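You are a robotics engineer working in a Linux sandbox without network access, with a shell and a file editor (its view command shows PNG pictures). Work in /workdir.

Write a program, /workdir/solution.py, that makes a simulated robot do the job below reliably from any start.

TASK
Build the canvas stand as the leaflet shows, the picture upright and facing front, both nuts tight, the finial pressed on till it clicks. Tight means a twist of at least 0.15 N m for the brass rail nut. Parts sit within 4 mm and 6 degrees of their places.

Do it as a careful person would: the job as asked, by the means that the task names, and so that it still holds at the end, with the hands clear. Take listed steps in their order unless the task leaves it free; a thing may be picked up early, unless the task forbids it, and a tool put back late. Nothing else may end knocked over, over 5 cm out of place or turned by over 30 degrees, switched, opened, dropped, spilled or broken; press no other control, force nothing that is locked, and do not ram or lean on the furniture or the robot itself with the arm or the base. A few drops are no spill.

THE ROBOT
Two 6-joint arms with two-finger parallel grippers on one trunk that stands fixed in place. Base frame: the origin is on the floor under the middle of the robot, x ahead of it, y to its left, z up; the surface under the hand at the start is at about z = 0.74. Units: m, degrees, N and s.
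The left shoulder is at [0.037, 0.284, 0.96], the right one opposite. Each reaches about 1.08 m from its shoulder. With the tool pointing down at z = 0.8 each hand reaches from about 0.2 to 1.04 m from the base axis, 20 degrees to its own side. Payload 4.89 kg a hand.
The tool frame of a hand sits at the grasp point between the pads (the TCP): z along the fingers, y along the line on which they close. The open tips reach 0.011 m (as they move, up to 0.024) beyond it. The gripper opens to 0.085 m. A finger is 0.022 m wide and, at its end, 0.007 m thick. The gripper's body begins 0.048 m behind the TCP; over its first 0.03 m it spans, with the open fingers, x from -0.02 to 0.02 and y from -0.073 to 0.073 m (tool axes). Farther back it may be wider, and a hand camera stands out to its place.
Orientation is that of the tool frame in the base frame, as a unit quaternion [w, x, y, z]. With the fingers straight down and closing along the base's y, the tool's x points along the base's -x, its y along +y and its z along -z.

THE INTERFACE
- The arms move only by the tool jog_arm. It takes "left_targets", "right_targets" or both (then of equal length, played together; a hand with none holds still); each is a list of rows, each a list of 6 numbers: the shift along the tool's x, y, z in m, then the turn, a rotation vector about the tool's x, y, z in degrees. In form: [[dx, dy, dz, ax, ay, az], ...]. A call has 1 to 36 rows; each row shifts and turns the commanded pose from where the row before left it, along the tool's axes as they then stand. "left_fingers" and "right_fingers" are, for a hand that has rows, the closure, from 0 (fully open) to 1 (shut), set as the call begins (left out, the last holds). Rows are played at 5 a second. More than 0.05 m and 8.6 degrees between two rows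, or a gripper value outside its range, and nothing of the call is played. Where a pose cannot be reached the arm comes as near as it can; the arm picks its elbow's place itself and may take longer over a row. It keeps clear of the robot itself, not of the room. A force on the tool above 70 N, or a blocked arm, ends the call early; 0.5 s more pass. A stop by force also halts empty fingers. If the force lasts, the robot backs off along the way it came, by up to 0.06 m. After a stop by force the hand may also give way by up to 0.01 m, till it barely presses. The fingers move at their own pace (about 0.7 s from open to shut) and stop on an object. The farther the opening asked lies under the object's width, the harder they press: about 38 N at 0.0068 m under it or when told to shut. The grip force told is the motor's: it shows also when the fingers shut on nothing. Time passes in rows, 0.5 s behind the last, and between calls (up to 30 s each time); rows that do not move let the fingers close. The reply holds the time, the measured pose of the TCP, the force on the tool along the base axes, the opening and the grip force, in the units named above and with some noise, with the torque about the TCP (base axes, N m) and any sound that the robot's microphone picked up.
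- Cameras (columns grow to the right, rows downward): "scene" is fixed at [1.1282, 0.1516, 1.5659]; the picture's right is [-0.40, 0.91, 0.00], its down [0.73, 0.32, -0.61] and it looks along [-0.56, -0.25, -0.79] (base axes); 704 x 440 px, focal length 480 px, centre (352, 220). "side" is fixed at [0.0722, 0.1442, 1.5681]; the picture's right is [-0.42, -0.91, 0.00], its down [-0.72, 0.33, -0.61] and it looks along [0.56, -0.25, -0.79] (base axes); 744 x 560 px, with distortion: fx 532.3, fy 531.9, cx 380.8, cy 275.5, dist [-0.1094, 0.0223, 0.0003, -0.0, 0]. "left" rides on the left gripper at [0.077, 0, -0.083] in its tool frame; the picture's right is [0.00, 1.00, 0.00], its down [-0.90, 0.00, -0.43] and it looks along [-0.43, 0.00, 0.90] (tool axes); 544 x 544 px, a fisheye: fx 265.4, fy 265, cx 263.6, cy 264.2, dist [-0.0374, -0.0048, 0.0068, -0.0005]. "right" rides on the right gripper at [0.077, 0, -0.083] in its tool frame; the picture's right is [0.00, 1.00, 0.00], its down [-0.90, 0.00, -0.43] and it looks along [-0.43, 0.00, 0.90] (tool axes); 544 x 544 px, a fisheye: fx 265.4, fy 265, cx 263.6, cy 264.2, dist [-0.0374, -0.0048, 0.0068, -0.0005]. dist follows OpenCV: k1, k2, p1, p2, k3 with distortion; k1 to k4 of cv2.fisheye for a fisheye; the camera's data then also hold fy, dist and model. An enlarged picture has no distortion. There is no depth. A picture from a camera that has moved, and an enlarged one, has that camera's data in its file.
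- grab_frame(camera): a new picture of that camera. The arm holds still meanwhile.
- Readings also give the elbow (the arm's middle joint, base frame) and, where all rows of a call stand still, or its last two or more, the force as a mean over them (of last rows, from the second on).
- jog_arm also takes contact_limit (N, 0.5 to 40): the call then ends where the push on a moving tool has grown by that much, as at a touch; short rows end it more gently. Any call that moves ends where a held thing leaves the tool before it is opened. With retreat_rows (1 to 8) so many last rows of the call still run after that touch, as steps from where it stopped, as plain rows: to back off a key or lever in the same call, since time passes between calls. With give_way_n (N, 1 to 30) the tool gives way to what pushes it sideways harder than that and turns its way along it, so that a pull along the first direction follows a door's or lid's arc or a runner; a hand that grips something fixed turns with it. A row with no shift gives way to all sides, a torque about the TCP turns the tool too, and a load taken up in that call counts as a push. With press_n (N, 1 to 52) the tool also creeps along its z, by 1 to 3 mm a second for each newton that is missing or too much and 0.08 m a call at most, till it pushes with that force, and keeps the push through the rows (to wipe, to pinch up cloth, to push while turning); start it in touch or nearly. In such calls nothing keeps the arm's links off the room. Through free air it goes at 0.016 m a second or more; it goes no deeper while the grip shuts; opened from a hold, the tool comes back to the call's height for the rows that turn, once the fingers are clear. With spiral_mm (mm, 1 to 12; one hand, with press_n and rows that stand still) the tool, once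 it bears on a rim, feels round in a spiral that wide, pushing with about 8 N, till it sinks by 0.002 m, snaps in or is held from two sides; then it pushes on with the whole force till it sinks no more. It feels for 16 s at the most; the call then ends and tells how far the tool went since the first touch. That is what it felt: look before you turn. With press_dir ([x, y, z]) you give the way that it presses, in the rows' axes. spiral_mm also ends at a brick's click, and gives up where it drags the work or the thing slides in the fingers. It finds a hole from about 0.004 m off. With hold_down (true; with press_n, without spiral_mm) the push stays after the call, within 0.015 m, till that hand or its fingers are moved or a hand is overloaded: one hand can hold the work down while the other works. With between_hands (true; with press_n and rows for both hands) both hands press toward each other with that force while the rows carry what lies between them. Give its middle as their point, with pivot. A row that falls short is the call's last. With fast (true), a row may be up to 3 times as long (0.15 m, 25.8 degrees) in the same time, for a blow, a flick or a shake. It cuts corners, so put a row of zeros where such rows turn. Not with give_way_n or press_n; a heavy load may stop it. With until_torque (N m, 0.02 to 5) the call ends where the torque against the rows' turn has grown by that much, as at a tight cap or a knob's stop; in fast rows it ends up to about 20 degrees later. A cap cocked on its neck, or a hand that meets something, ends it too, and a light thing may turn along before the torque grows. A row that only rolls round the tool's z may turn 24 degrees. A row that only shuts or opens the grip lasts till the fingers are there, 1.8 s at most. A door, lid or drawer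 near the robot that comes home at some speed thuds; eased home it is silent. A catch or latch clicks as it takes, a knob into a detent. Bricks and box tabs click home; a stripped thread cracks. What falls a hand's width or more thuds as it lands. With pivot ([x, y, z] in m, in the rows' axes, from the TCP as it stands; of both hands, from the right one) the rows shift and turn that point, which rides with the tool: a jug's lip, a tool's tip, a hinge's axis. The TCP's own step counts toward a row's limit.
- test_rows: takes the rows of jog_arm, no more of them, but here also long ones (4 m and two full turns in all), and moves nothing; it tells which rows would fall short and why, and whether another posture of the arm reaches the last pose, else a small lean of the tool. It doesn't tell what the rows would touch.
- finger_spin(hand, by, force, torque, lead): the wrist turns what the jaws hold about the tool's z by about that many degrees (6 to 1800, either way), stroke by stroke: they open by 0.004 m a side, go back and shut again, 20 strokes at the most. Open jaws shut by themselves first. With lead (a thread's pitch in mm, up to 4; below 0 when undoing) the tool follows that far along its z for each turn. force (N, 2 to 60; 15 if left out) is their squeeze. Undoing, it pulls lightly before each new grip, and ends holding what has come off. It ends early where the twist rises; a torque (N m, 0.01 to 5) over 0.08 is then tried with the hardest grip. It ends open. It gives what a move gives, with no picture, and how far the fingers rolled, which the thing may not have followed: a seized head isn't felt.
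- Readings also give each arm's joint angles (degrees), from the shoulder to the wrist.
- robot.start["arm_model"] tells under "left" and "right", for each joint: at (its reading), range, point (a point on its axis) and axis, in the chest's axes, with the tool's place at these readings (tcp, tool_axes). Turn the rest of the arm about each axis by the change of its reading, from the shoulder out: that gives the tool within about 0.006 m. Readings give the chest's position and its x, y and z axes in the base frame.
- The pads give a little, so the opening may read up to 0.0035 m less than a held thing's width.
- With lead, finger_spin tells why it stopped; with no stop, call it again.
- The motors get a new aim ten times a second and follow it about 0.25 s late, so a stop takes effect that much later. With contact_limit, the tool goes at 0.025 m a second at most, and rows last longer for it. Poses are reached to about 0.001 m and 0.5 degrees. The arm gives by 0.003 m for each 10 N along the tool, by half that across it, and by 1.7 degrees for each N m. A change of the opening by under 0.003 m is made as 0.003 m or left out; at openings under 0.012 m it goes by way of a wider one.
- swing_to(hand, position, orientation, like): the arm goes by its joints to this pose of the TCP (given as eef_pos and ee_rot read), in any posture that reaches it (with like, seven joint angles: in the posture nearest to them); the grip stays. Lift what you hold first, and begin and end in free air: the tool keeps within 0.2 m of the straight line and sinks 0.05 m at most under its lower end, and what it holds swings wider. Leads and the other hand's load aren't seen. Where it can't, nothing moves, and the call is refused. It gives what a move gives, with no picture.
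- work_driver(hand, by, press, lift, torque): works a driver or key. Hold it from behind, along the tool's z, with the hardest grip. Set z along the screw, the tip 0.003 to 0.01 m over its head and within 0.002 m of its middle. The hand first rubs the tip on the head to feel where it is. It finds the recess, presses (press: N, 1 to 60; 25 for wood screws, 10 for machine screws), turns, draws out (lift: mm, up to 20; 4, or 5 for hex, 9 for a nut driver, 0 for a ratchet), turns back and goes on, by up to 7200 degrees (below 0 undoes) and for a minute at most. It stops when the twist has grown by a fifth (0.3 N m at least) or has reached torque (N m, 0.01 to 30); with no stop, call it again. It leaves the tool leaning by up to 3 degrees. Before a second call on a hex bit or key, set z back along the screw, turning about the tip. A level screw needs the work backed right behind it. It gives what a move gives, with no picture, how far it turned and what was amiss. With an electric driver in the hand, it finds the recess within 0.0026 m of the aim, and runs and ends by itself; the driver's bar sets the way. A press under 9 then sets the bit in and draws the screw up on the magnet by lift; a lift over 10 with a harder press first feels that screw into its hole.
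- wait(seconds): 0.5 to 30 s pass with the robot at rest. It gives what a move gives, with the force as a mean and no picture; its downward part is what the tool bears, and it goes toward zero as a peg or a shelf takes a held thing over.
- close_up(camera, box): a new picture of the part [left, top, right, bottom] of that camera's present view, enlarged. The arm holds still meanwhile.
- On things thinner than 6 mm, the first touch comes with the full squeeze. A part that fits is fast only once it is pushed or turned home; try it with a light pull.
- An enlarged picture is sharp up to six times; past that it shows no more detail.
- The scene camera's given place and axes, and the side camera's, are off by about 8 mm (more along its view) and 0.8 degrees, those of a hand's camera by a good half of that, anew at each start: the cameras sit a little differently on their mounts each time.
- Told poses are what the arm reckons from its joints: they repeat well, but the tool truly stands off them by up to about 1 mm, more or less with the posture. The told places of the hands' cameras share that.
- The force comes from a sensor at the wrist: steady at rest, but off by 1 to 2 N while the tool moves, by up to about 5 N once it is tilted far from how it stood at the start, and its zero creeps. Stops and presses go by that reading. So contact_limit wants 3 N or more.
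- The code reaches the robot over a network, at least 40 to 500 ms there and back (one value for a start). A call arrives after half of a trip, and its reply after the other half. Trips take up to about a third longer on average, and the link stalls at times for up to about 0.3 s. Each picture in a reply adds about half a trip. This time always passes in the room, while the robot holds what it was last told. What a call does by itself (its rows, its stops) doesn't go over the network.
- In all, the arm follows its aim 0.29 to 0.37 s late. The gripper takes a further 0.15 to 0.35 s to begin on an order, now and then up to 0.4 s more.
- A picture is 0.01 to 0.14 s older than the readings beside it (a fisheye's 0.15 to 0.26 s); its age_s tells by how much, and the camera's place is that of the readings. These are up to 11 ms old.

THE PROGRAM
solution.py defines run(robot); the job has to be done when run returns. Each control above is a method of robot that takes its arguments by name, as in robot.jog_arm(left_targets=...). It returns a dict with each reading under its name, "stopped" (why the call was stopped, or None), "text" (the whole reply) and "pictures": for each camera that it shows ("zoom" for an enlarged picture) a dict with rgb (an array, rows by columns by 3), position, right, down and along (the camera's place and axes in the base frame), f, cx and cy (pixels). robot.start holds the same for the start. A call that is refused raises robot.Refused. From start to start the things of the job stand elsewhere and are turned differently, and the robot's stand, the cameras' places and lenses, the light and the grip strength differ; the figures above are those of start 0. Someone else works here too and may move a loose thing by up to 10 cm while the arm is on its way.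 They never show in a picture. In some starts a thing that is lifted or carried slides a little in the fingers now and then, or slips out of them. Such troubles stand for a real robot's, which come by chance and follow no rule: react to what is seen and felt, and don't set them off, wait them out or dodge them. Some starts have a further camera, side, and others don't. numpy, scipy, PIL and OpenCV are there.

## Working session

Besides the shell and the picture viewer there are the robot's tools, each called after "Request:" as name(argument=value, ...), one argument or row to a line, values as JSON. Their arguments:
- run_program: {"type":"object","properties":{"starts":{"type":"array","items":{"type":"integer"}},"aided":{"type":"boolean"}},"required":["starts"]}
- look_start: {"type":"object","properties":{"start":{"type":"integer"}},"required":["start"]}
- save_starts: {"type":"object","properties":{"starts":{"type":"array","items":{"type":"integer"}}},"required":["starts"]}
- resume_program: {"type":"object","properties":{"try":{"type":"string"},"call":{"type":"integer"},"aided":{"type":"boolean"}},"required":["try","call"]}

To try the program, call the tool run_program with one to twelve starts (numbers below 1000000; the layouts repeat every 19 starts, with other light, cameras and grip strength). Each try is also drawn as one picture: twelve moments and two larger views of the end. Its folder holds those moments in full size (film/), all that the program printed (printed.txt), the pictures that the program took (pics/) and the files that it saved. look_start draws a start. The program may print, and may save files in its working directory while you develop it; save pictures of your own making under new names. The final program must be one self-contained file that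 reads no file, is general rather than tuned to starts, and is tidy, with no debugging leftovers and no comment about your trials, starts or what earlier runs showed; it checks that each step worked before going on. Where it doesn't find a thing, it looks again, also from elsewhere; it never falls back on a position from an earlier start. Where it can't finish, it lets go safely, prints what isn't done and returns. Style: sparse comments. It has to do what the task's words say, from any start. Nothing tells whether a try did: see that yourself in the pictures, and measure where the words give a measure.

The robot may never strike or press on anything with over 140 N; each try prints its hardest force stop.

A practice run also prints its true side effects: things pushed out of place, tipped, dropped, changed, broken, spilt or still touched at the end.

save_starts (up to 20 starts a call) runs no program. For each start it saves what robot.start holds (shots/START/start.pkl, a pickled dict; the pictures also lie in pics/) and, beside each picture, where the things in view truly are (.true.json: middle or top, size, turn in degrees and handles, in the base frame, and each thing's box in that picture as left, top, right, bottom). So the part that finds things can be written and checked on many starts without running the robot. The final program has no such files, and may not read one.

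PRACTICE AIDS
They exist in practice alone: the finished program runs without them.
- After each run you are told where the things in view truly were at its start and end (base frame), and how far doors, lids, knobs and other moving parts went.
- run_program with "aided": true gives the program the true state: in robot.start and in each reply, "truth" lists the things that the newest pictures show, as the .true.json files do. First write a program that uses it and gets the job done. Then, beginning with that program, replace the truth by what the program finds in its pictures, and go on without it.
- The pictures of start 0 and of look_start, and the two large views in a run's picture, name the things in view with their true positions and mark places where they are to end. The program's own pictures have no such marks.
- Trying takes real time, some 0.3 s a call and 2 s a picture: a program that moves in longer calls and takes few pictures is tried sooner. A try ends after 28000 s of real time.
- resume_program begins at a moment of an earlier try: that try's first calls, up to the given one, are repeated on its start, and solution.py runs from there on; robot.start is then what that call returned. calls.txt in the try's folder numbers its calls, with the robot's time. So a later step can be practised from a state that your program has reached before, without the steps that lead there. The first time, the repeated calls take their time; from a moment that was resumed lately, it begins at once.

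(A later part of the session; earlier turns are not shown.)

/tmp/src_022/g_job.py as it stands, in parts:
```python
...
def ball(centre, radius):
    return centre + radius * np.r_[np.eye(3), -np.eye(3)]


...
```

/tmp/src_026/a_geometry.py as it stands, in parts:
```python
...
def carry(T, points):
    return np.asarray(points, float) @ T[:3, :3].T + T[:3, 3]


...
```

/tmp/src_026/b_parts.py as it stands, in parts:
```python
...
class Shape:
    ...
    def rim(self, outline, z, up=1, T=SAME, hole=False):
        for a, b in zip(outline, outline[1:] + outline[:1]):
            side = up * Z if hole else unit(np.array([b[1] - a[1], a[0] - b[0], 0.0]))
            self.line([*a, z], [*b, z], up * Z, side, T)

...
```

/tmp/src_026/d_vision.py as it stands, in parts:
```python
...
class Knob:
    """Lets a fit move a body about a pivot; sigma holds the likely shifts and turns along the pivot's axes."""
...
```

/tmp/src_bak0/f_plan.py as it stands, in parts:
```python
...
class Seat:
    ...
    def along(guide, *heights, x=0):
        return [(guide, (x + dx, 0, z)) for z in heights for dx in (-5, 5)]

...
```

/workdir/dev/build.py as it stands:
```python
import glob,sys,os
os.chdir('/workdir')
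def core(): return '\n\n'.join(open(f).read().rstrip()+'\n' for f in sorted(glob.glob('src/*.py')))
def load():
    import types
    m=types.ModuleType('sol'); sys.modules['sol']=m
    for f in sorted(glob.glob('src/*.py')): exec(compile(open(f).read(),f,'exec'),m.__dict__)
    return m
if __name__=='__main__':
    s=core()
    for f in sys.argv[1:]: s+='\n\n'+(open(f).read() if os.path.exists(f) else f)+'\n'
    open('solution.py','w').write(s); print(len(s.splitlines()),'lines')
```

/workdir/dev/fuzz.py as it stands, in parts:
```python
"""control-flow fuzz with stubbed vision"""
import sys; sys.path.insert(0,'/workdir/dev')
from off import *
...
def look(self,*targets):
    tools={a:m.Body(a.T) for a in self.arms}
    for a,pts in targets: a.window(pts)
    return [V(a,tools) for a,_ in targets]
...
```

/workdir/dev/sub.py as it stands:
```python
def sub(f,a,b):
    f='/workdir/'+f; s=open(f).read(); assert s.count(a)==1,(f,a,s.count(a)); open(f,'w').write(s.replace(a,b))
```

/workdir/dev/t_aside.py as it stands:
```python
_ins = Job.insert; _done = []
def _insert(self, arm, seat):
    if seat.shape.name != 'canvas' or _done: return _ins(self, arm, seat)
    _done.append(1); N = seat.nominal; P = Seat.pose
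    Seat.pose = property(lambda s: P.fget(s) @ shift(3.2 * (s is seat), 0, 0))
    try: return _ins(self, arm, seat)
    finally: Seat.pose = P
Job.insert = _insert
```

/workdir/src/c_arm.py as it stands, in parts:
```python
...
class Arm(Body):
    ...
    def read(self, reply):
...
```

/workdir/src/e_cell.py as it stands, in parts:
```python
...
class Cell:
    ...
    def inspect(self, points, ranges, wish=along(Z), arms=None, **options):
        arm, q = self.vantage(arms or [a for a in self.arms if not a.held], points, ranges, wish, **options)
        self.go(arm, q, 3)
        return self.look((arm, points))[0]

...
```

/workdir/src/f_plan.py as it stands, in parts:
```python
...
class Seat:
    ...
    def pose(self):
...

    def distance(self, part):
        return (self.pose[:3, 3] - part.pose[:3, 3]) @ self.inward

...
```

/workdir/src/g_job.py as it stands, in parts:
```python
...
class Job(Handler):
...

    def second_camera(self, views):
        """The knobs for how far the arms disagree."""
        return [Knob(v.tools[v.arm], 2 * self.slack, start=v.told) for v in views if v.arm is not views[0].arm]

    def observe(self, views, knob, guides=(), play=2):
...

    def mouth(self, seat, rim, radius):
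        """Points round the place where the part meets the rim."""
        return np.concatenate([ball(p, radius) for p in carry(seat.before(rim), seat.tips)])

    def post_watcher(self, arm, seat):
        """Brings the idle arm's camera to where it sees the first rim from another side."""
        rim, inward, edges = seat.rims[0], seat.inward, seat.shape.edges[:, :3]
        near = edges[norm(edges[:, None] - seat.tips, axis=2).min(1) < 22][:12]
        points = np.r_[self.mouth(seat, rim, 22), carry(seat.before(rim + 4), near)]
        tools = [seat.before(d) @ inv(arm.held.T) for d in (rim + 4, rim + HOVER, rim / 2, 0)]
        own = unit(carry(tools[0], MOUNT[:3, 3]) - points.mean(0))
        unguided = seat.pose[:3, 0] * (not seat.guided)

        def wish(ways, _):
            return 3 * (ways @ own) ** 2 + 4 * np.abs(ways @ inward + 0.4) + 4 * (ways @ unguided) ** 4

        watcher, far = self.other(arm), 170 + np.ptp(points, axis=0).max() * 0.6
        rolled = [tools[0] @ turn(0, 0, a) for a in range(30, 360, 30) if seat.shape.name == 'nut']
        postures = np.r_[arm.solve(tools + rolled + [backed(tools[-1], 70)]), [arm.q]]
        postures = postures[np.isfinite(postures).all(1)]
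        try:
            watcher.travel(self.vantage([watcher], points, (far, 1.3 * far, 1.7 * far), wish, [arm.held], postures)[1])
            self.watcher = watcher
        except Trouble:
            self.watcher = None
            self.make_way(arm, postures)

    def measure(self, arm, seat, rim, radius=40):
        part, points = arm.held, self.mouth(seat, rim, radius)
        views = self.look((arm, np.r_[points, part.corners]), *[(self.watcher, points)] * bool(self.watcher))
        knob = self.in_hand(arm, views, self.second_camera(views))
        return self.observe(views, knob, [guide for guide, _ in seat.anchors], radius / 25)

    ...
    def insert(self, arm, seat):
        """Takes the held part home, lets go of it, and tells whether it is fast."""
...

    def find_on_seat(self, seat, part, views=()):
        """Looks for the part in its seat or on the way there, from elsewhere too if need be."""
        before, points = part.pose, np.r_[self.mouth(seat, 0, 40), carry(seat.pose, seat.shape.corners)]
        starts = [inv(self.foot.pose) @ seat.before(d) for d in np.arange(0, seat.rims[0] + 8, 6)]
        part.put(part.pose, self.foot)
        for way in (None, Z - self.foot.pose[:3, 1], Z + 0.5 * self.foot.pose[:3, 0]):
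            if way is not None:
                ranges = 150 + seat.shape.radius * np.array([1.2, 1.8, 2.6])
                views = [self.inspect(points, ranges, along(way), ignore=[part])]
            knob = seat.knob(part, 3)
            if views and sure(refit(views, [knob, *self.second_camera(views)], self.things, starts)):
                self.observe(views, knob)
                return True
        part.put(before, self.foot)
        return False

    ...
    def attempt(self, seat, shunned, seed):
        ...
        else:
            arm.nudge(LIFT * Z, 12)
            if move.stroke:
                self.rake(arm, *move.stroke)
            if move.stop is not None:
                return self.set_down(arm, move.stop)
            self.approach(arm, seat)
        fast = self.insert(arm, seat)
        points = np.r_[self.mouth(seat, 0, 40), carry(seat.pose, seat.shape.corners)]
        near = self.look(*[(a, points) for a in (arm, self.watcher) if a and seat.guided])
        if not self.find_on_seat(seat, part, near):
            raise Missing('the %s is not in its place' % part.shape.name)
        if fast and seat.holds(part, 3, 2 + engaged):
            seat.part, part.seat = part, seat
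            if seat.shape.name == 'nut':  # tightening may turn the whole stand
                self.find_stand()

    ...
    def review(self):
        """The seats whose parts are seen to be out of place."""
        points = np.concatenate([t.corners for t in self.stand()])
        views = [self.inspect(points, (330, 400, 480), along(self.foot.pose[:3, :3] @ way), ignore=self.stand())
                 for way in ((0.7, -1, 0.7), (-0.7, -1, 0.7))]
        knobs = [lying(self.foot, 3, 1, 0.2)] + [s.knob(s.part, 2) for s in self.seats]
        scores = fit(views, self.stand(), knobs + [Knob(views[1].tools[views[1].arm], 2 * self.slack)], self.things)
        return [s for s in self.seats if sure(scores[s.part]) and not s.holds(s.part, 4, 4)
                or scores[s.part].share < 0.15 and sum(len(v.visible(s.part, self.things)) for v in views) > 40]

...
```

View /tmp/m.png

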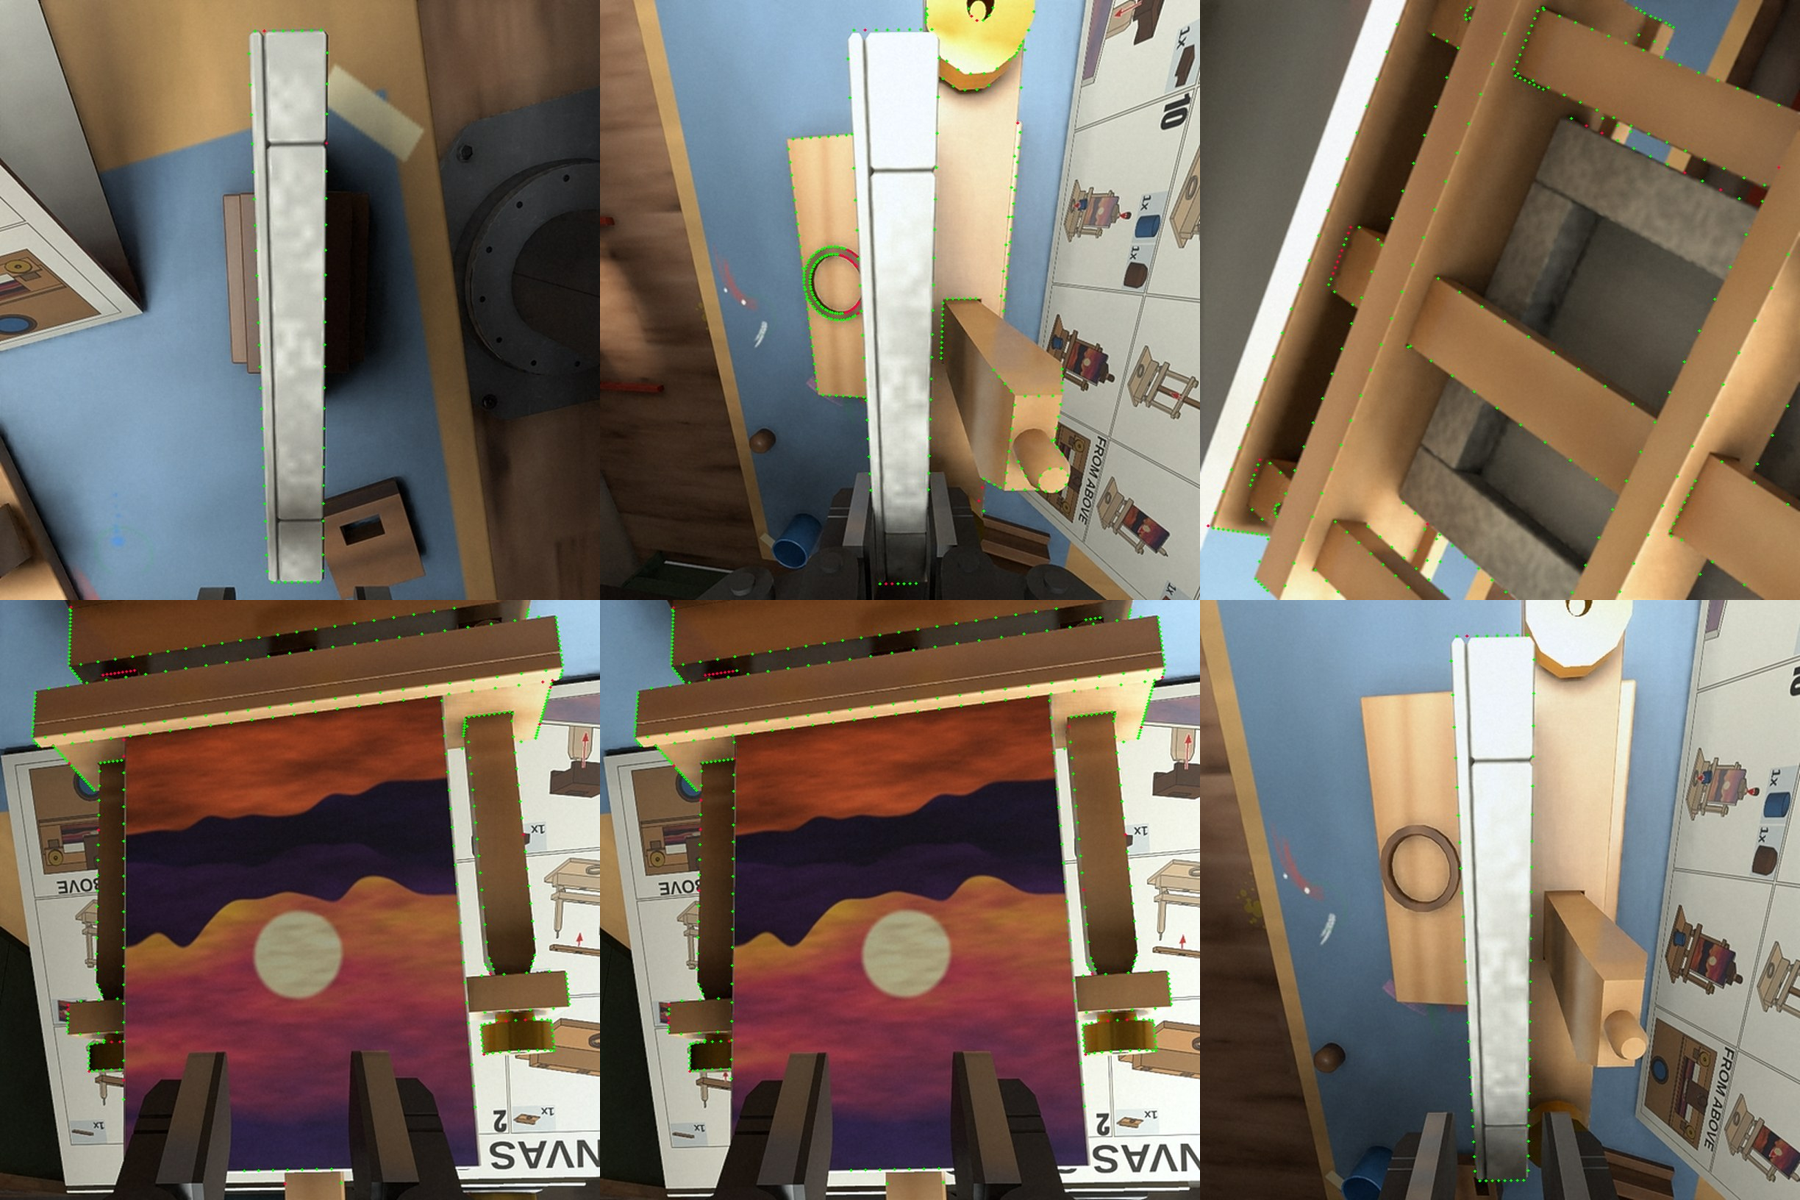

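```bash
cd /workdir; cat > /tmp/e2.py <<'E'
import sys; sys.path.insert(0,'/workdir/dev')
from sub import sub
sub('src/g_job.py','''    def second_camera(self, views):
        """The knobs for how far the arms disagree."""
        return [Knob(v.tools[v.arm], 2 * self.slack, start=v.told) for v in views if v.arm is not views[0].arm]
''','''    def later_views(self, views):
        """The knobs for how far the other views disagree with the first."""
        return [Knob(v.tools[v.arm], 2 * self.slack, start=v.told) for v in views[1:]]
''')
p='/workdir/src/g_job.py'; s=open(p).read().replace('second_camera','later_views'); open(p,'w').write(s)
sub('src/g_job.py','knobs + [Knob(views[1].tools[views[1].arm], 2 * self.slack)], self.things)','knobs + self.later_views(views), self.things)')
sub('src/g_job.py','''        points = np.r_[self.mouth(seat, 0, 40), carry(seat.pose, seat.shape.corners)]
        near = self.look(*[(a, points) for a in (arm, self.watcher) if a and seat.guided])
        if not self.find_on_seat(seat, part, near):
''','''        views = self.look(*[(a, seat.extent) for a in (arm, self.watcher) if a])
        if not seat.guided:
            with suppress(NoWay):
                views.append(self.view_seat(seat, part, Z - self.foot.pose[:3, 1]))
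        if not self.find_on_seat(seat, part, views):
''')
sub('src/g_job.py','''    def find_on_seat(self, seat, part, views=()):
        """Looks for the part in its seat or on the way there, from elsewhere too if need be."""
        before, points = part.pose, np.r_[self.mouth(seat, 0, 40), carry(seat.pose, seat.shape.corners)]
''','''    def view_seat(self, seat, part, way):
        return self.inspect(seat.extent, 150 + seat.shape.radius * np.array([1.2, 1.8, 2.6]), along(way), ignore=[part])

    def find_on_seat(self, seat, part, views=()):
        """Looks for the part in its seat or on the way there, from elsewhere too if need be."""
        before = part.pose
''')
sub('src/g_job.py','''            if way is not None:
                ranges = 150 + seat.shape.radius * np.array([1.2, 1.8, 2.6])
                views = [self.inspect(points, ranges, along(way), ignore=[part])]
''','''            if way is not None:
                views = [self.view_seat(seat, part, way)]
''')
sub('src/g_job.py','''    def mouth(self, seat, rim, radius):
        """Points round the place where the part meets the rim."""
        return np.concatenate([ball(p, radius) for p in carry(seat.before(rim), seat.tips)])

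''','')
sub('src/g_job.py','self.mouth(seat, rim, 22)','seat.mouth(rim, 22)')
sub('src/g_job.py','self.mouth(seat, rim, radius)','seat.mouth(rim, radius)')
sub('src/f_plan.py','''    def distance(self, part):
''','''    def mouth(self, rim, radius):
        """Points round the place where the part meets the rim."""
        return np.concatenate([ball(p, radius) for p in carry(self.before(rim), self.tips)])

    @property
    def extent(self):
        return np.r_[self.mouth(0, 40), carry(self.pose, self.shape.corners)]

    def distance(self, part):
''')
E
python3 /tmp/e2.py | tail; grep -n "mouth\|later_views" src/*.py dev/*.py | cut -c1-170; awk 'length>120' src/*.py;  for a in "3 1 0.05" "14 2 0.1"; do timeout 250 python3 dev/fuzz.py $a 2>&1 | tail -2; done; python3 dev/res.py 027_start1013 9 11 dev/t_aside.py | tail -2
```

```text
src/f_plan.py:53:    def mouth(self, rim, radius):
src/f_plan.py:59:        return np.r_[self.mouth(0, 40), carry(self.pose, self.shape.corners)]
src/g_job.py:154:    def later_views(self, views):
src/g_job.py:161:        knobs = [knob, lying(self.foot, play, 1, 0.2), *fitted.values(), *self.later_views(views)]
src/g_job.py:178:        points = np.r_[seat.mouth(rim, 22), carry(seat.before(rim + 4), near)]
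src/g_job.py:198:        part, points = arm.held, seat.mouth(rim, radius)
src/g_job.py:200:        knob = self.in_hand(arm, views, self.later_views(views))
src/g_job.py:311:            if views and sure(refit(views, [knob, *self.later_views(views)], self.things, starts)):
src/g_job.py:451:        scores = fit(views, self.stand(), knobs + self.later_views(views), self.things)
  done finial 2s
   [729 c320] The canvas stand is built.
   [294 c110] Setback: the fingers did not get the upright
   [294 c110] Stopped: the upright could not be fitted. Not fitted: upright, peg, peg, ledge, rail, nut, nut, mast, canvas, clamp, pot, finial.
2356 lines
resume 027_start1013 call 411
```

Request:
resume_program(
  try="027_start1013",
  call=411,
)

```text
start 1013: the program ran to its end; ended at 1326 s after 96 calls; force stops 0; side effects: none; picture: runs/029_start1013/film.png
truly, at the start (base frame, m): easel foot middle [0.65, -0.02, 0.767], turned -180.0 degrees; easel upright middle [0.811, 0.035, 0.747], turned 178.0 degrees; ledge peg middle [0.698, 0.112, 0.758], turned 142.0 degrees; easel upright middle [0.856, 0.043, 0.747], turned -177.0 degrees; ledge peg middle [0.74, 0.117, 0.758], turned -157.0 degrees; canvas ledge middle [0.453, -0.023, 0.751], turned -94.0 degrees; easel top rail middle [0.964, 0.017, 0.747], turned -96.0 degrees; easel mast middle [0.905, -0.023, 0.746], turned -179.0 degrees; little sunset canvas middle [0.359, -0.14, 0.838], turned 77.0 degrees; canvas clamp middle [0.353, 0.009, 0.752], turned -174.0 degrees; blue dipper pot middle [0.351, 0.112, 0.765], turned 38.0 degrees; brass rail nut middle [0.652, 0.147, 0.747], turned 17.0 degrees; brass rail nut middle [0.562, 0.138, 0.747], turned 111.0 degrees; mast finial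 middle [0.478, 0.145, 0.752], turned 111.0 degrees; leaflet middle [0.65, -0.241, 0.873], turned -180.0 degrees; leaflet middle [0.605, -0.439, 0.873], turned 0.0 degrees
truly, at the end (base frame, m): easel foot middle [0.65, -0.022, 0.767], turned -180.0 degrees; easel upright middle [0.732, -0.067, 0.865], turned 179.0 degrees; easel upright middle [0.568, -0.068, 0.865], turned 180.0 degrees; canvas ledge middle [0.65, -0.049, 0.833], turned -180.0 degrees; easel top rail middle [0.65, -0.084, 0.951], turned 0.0 degrees; easel mast middle [0.65, -0.076, 0.909], turned -180.0 degrees; little sunset canvas middle [0.65, -0.056, 0.927], turned -180.0 degrees; canvas clamp middle [0.65, -0.083, 1.02], turned 179.0 degrees; blue dipper pot middle [0.351, 0.112, 0.765], turned 38.0 degrees; brass rail nut middle [0.732, -0.085, 0.965], turned 167.0 degrees; brass rail nut middle [0.568, -0.086, 0.965], turned -124.0 degrees; mast finial middle [0.478, 0.145, 0.752], turned 111.0 degrees
[1314 c505] Stopped: dev stop. Not fitted: pot, finial.
1325.8 calls 507 cpu 16 wall 237
```

```bash
cd /workdir; grep -n "PRINT\|plan \|fingers\|contact_limit': 5" /tmp/fuzz2.log | cut -c1-210 | tail -50
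```

```text
2:   jog_arm l 1 d [0 0 0] {'left_fingers': 0.695906432748538} -> [ 582.9  217.4 1064.7] F [0. 0. 0.] M [0.0, 0.0, 0.0] w 26.0/0 
9:!! grasp Missing the fingers met something above the upright
10:PRINT Setback: the fingers met something above the upright
26:plan upright right cost 3.6 w 18 at [  0.  -19.4 135. ] z [ 0. -0. -1.] cam [-0.  1. -0.] skew 0 stop (array([797.,  77., 747.]), array([ 0., -1.,  0.]), None) 2.6s
27:   jog_arm r 1 d [0 0 0] {'right_fingers': 0.695906432748538} -> [676.2  -0.1 904.2] F [0. 0. 0.] M [0.0, 0.0, 0.0] w 26.0/0 
37:   jog_arm r 7 d [-0.  0. 28.] {'contact_limit': 5} -> [812.  -35.  766.4] F [0. 0. 0.] M [0.0, 0.0, 0.0] w 26.0/0 
38:   jog_arm r 1 d [0 0 0] {'right_fingers': 0.8713450292397661} -> [812.  -35.  766.4] F [0. 0. 0.] M [0.0, 0.0, 0.0] w 18.0/30 
44:   jog_arm r 9 d [-0.  0. 45.] {'contact_limit': 5} -> [785.7  49.2 776.4] F [0. 0. 0.] M [0.0, 0.0, 0.0] w 18.0/30 
46:   jog_arm r 1 d [0 0 0] {'right_fingers': 0.695906432748538} -> [785.7  49.2 765.4] F [0. 0. 0.] M [0.0, 0.0, 0.0] w 26.0/0 
49:plan upright left cost 0.4 w 18 at [  0.  -21.6 112.7] z [ 0.2  0.5 -0.9] cam [0.3 0.8 0.5] skew 0 stop False 0.1s
50:   jog_arm l 1 d [0 0 0] {'left_fingers': 0.695906432748538} -> [ 528.9  584.8 1244.5] F [0. 0. 0.] M [0.0, 0.0, 0.0] w 26.0/0 
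61:   jog_arm l 8 d [-0. -0. 28.] {'contact_limit': 5} -> [794.1  69.9 768.6] F [0. 0. 0.] M [0.0, 0.0, 0.0] w 26.0/0 
62:   jog_arm l 1 d [0 0 0] {'left_fingers': 0.8713450292397661} -> [794.1  69.9 768.6] F [0. 0. 0.] M [0.0, 0.0, 0.0] w 18.0/30 
86:   jog_arm l 1 d [0 0 0] {'left_fingers': 0.695906432748538} -> [545.8   9.  877.8] F [0. 0. 0.] M [0.0, 0.0, 0.0] w 26.0/0 
89:plan upright right cost 3.4 w 18 at [  0.  -19.4 110. ] z [ 0. -0. -1.] cam [-0.1  1.  -0. ] skew 0 stop (array([827.,   2., 747.]), array([ 0., -1.,  0.]), None) 1.0s
90:   jog_arm r 1 d [0 0 0] {'right_fingers': 0.695906432748538} -> [400.  -67.6 973. ] F [0. 0. 0.] M [0.0, 0.0, 0.0] w 26.0/0 
100:!! grasp Missing the fingers met something above the upright
101:PRINT Setback: the fingers met something above the upright
139:plan upright left cost 3.3 w 18 at [  0.  -19.4 110. ] z [ 0. -0. -1.] cam [-0.  1. -0.] skew 0 stop (array([812.,  17., 747.]), array([ 0., -1.,  0.]), None) 1.2s
140:   jog_arm l 1 d [0 0 0] {'left_fingers': 0.695906432748538} -> [601.5 167.5 842. ] F [0. 0. 0.] M [0.0, 0.0, 0.0] w 26.0/0 
150:   jog_arm l 7 d [ 0.  0. 28.] {'contact_limit': 5} -> [812.  -10.  766.4] F [0. 0. 0.] M [0.0, 0.0, 0.0] w 26.0/0 
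151:   jog_arm l 1 d [0 0 0] {'left_fingers': 0.8713450292397661} -> [812.  -10.  766.4] F [0. 0. 0.] M [0.0, 0.0, 0.0] w 18.0/30 
157:   jog_arm l 9 d [ 0. -0. 45.] {'contact_limit': 5} -> [811.1  21.9 801.4] F [0. 0. 0.] M [0.0, 0.0, 0.0] w 18.0/30 
158:   jog_arm l 1 d [0 0 0] {'left_fingers': 0.695906432748538} -> [811.1  21.9 801.4] F [0. 0. 0.] M [0.0, 0.0, 0.0] w 26.0/0 
161:plan upright left cost 0.6 w 18 at [  0.   21.6 112.7] z [ 0.1 -0.5 -0.9] cam [ 0.1 -0.9  0.5] skew 0 stop False 0.1s
162:   jog_arm l 1 d [0 0 0] {'left_fingers': 0.695906432748538} -> [811.1  21.9 871.4] F [0. 0. 0.] M [0.0, 0.0, 0.0] w 26.0/0 
169:   jog_arm l 8 d [ 0. -0. 28.] {'contact_limit': 5} -> [809.5  31.4 780.7] F [0. 0. 0.] M [0.0, 0.0, 0.0] w 26.0/0 
170:   jog_arm l 1 d [0 0 0] {'left_fingers': 0.695906432748538} -> [809.5  31.4 780.7] F [0. 0. 0.] M [0.0, 0.0, 0.0] w 26.0/0 
172:!! grasp Missing the fingers did not get the upright
173:PRINT Setback: the fingers did not get the upright
213:plan upright left cost 3.3 w 18 at [  0.  -19.4 110. ] z [ 0. -0. -1.] cam [-0.  1. -0.] skew 0 stop (array([842.,  62., 747.]), array([ 0., -1.,  0.]), None) 1.0s
214:   jog_arm l 1 d [0 0 0] {'left_fingers': 0.695906432748538} -> [316.3  76.4 850.3] F [0. 0. 0.] M [0.0, 0.0, 0.0] w 26.0/0 
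221:   jog_arm l 7 d [ 0.  0. 28.] {'contact_limit': 5} -> [812.  -10.  766.4] F [0. 0. 0.] M [0.0, 0.0, 0.0] w 26.0/0 
222:   jog_arm l 1 d [0 0 0] {'left_fingers': 0.8713450292397661} -> [812.  -10.  766.4] F [0. 0. 0.] M [0.0, 0.0, 0.0] w 11.0/0 
223:   jog_arm l 1 d [0 0 0] {'left_fingers': 0.695906432748538} -> [812.  -10.  766.4] F [0. 0. 0.] M [0.0, 0.0, 0.0] w 26.0/0 
225:!! grasp Missing the fingers did not get the upright
226:PRINT Setback: the fingers did not get the upright
265:plan upright left cost 3.3 w 18 at [  0.  -21.4  91. ] z [-0.   0.3 -1. ] cam [-0.   1.   0.3] skew 0 stop (array([812.,  17., 747.]), array([ 0., -1.,  0.]), None) 1.2s
266:   jog_arm l 1 d [0 0 0] {'left_fingers': 0.695906432748538} -> [306.2  96.2 855.7] F [0. 0. 0.] M [0.0, 0.0, 0.0] w 26.0/0 
276:   jog_arm l 8 d [-0.  0. 28.] {'contact_limit': 5} -> [812.    5.4 781.9] F [0. 0. 0.] M [0.0, 0.0, 0.0] w 26.0/0 
277:   jog_arm l 1 d [0 0 0] {'left_fingers': 0.695906432748538} -> [812.    5.4 781.9] F [0. 0. 0.] M [0.0, 0.0, 0.0] w 26.0/0 
279:!! grasp Missing the fingers did not get the upright
280:PRINT Setback: the fingers did not get the upright
303:plan upright left cost 3.4 w 18 at [  0.  -19.4 135. ] z [ 0. -0. -1.] cam [-0.  1. -0.] skew 0 stop (array([812., -13., 747.]), array([ 0., -1.,  0.]), None) 1.3s
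304:   jog_arm l 1 d [0 0 0] {'left_fingers': 0.695906432748538} -> [ 528.9  584.8 1244.5] F [0. 0. 0.] M [0.0, 0.0, 0.0] w 26.0/0 
311:   jog_arm l 7 d [-0.  0. 28.] {'contact_limit': 5} -> [812.  -35.  782.4] F [0. 0. 0.] M [0.0, 0.0, 0.0] w 26.0/0 
312:   jog_arm l 1 d [0 0 0] {'left_fingers': 0.695906432748538} -> [812.  -35.  782.4] F [0. 0. 0.] M [0.0, 0.0, 0.0] w 26.0/0 
314:!! grasp Missing the fingers did not get the upright
315:PRINT Setback: the fingers did not get the upright
316:PRINT Stopped: the upright could not be fitted. Not fitted: upright, peg, peg, ledge, rail, nut, nut, mast, canvas, clamp, pot, finial.
```

```bash
cd /workdir; grep "measure\|find_on_seat\|regrip" runs/029_start1013/log.txt | cut -c1-150 | head -14; python3 dev/build.py dev/hooks.py | tail -1; rm -rf /tmp/src_030; cp -r src /tmp/src_030; df -h /workdir | tail -1
```

```text
1207.5 c428 measure True seat->part [  7.35 -19.87  26.24   0.12  -2.44   0.28] slid [-1.9  0.  -0.8 -0.4  2.7  0. ] foot [649.9 -22.6  -0.7] 0.4s
1210.1 c431 measure True seat->part [ 1.38  2.08 20.82  0.92 -0.46 -0.07] slid [-1.8  0.1 -0.1 -0.3  2.9  0. ] foot [649.5 -22.   -0.3] 0.4s
1212.4 c434 measure True seat->part [-0.92 -0.91 10.68 -0.2   0.01 -0.06] slid [-2.1  0.1 -0.8 -0.6  3.   0.1] foot [649.6 -22.3  -0.6] 0.4s
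1218.0 c439 measure True seat->part [ 0.65 -1.2  -0.66 -0.67  0.05 -0.39] slid [-2.   0.1 -0.7 -0.6  2.9  0. ] foot [649.7 -22.2  -0.3] 0.3s
1228.1 c445 find_on_seat canvas True seat->part [ 4.3   1.01 -1.75 -0.19 -0.41  0.08] holds False 0.4s
1228.1 c445 regrip canvas left cost 1.6 w 16 at [ 46.    0.  181.4] z [-0.   0.2 -1. ] cam [ 1.  0. -0.] skew 0 stop False 0.1s
1245.0 c456 measure True seat->part [ 3.84  0.16 -0.86 -0.43 -0.47  0.05] slid [-0.6  0.1 -0.1 -0.1 -0.2 -0.2] foot [649.6 -22.4  -0.3] 0.4s
1249.8 c461 measure True seat->part [-1.92  0.99  0.93  0.3   0.75  0.06] slid [-0.4  0.1  0.6 -0.1 -0.2 -0.2] foot [649.7 -22.4   0.1] 0.4s
1254.7 c466 measure True seat->part [-0.06 -0.53 -0.97 -0.12 -0.07 -0.  ] slid [-0.7  0.2 -0.  -0.  -0.1 -0.2] foot [649.5 -22.5   0.2] 0.3s
1264.3 c472 find_on_seat canvas True seat->part [ 0.33 -0.85 -1.28 -0.78 -0.21  0.21] holds True 0.4s
1293.6 c485 measure True seat->part [-1.93  3.55 65.23  0.18 -0.35  0.33] slid [-0.2  0.2  0.8 -0.1 -0.6  0.1] foot [649.7 -21.3   0. ] 0.4s
1295.7 c488 measure True seat->part [-0.4  -0.14 54.57  0.27  0.29  0.09] slid [-0.4  0.2  0.8 -0.1 -0.6  0. ] foot [649.4 -20.4  -0.3] 0.3s
1297.8 c491 measure True seat->part [ 0.31 -0.88 47.47  0.17 -0.37  0.2 ] slid [-0.4  0.2  0.9 -0.1 -0.6  0.1] foot [649.6 -20.   -1.2] 0.3s
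1302.9 c496 measure True seat->part [ 0.03  0.12 35.68 -0.19  0.12  0.24] slid [-0.4  0.2  0.8 -0.  -0.5  0. ] foot [649.6 -19.9  -0.6] 0.3s
2341 lines
/dev/vda        252G   15G   67G  18% /
```

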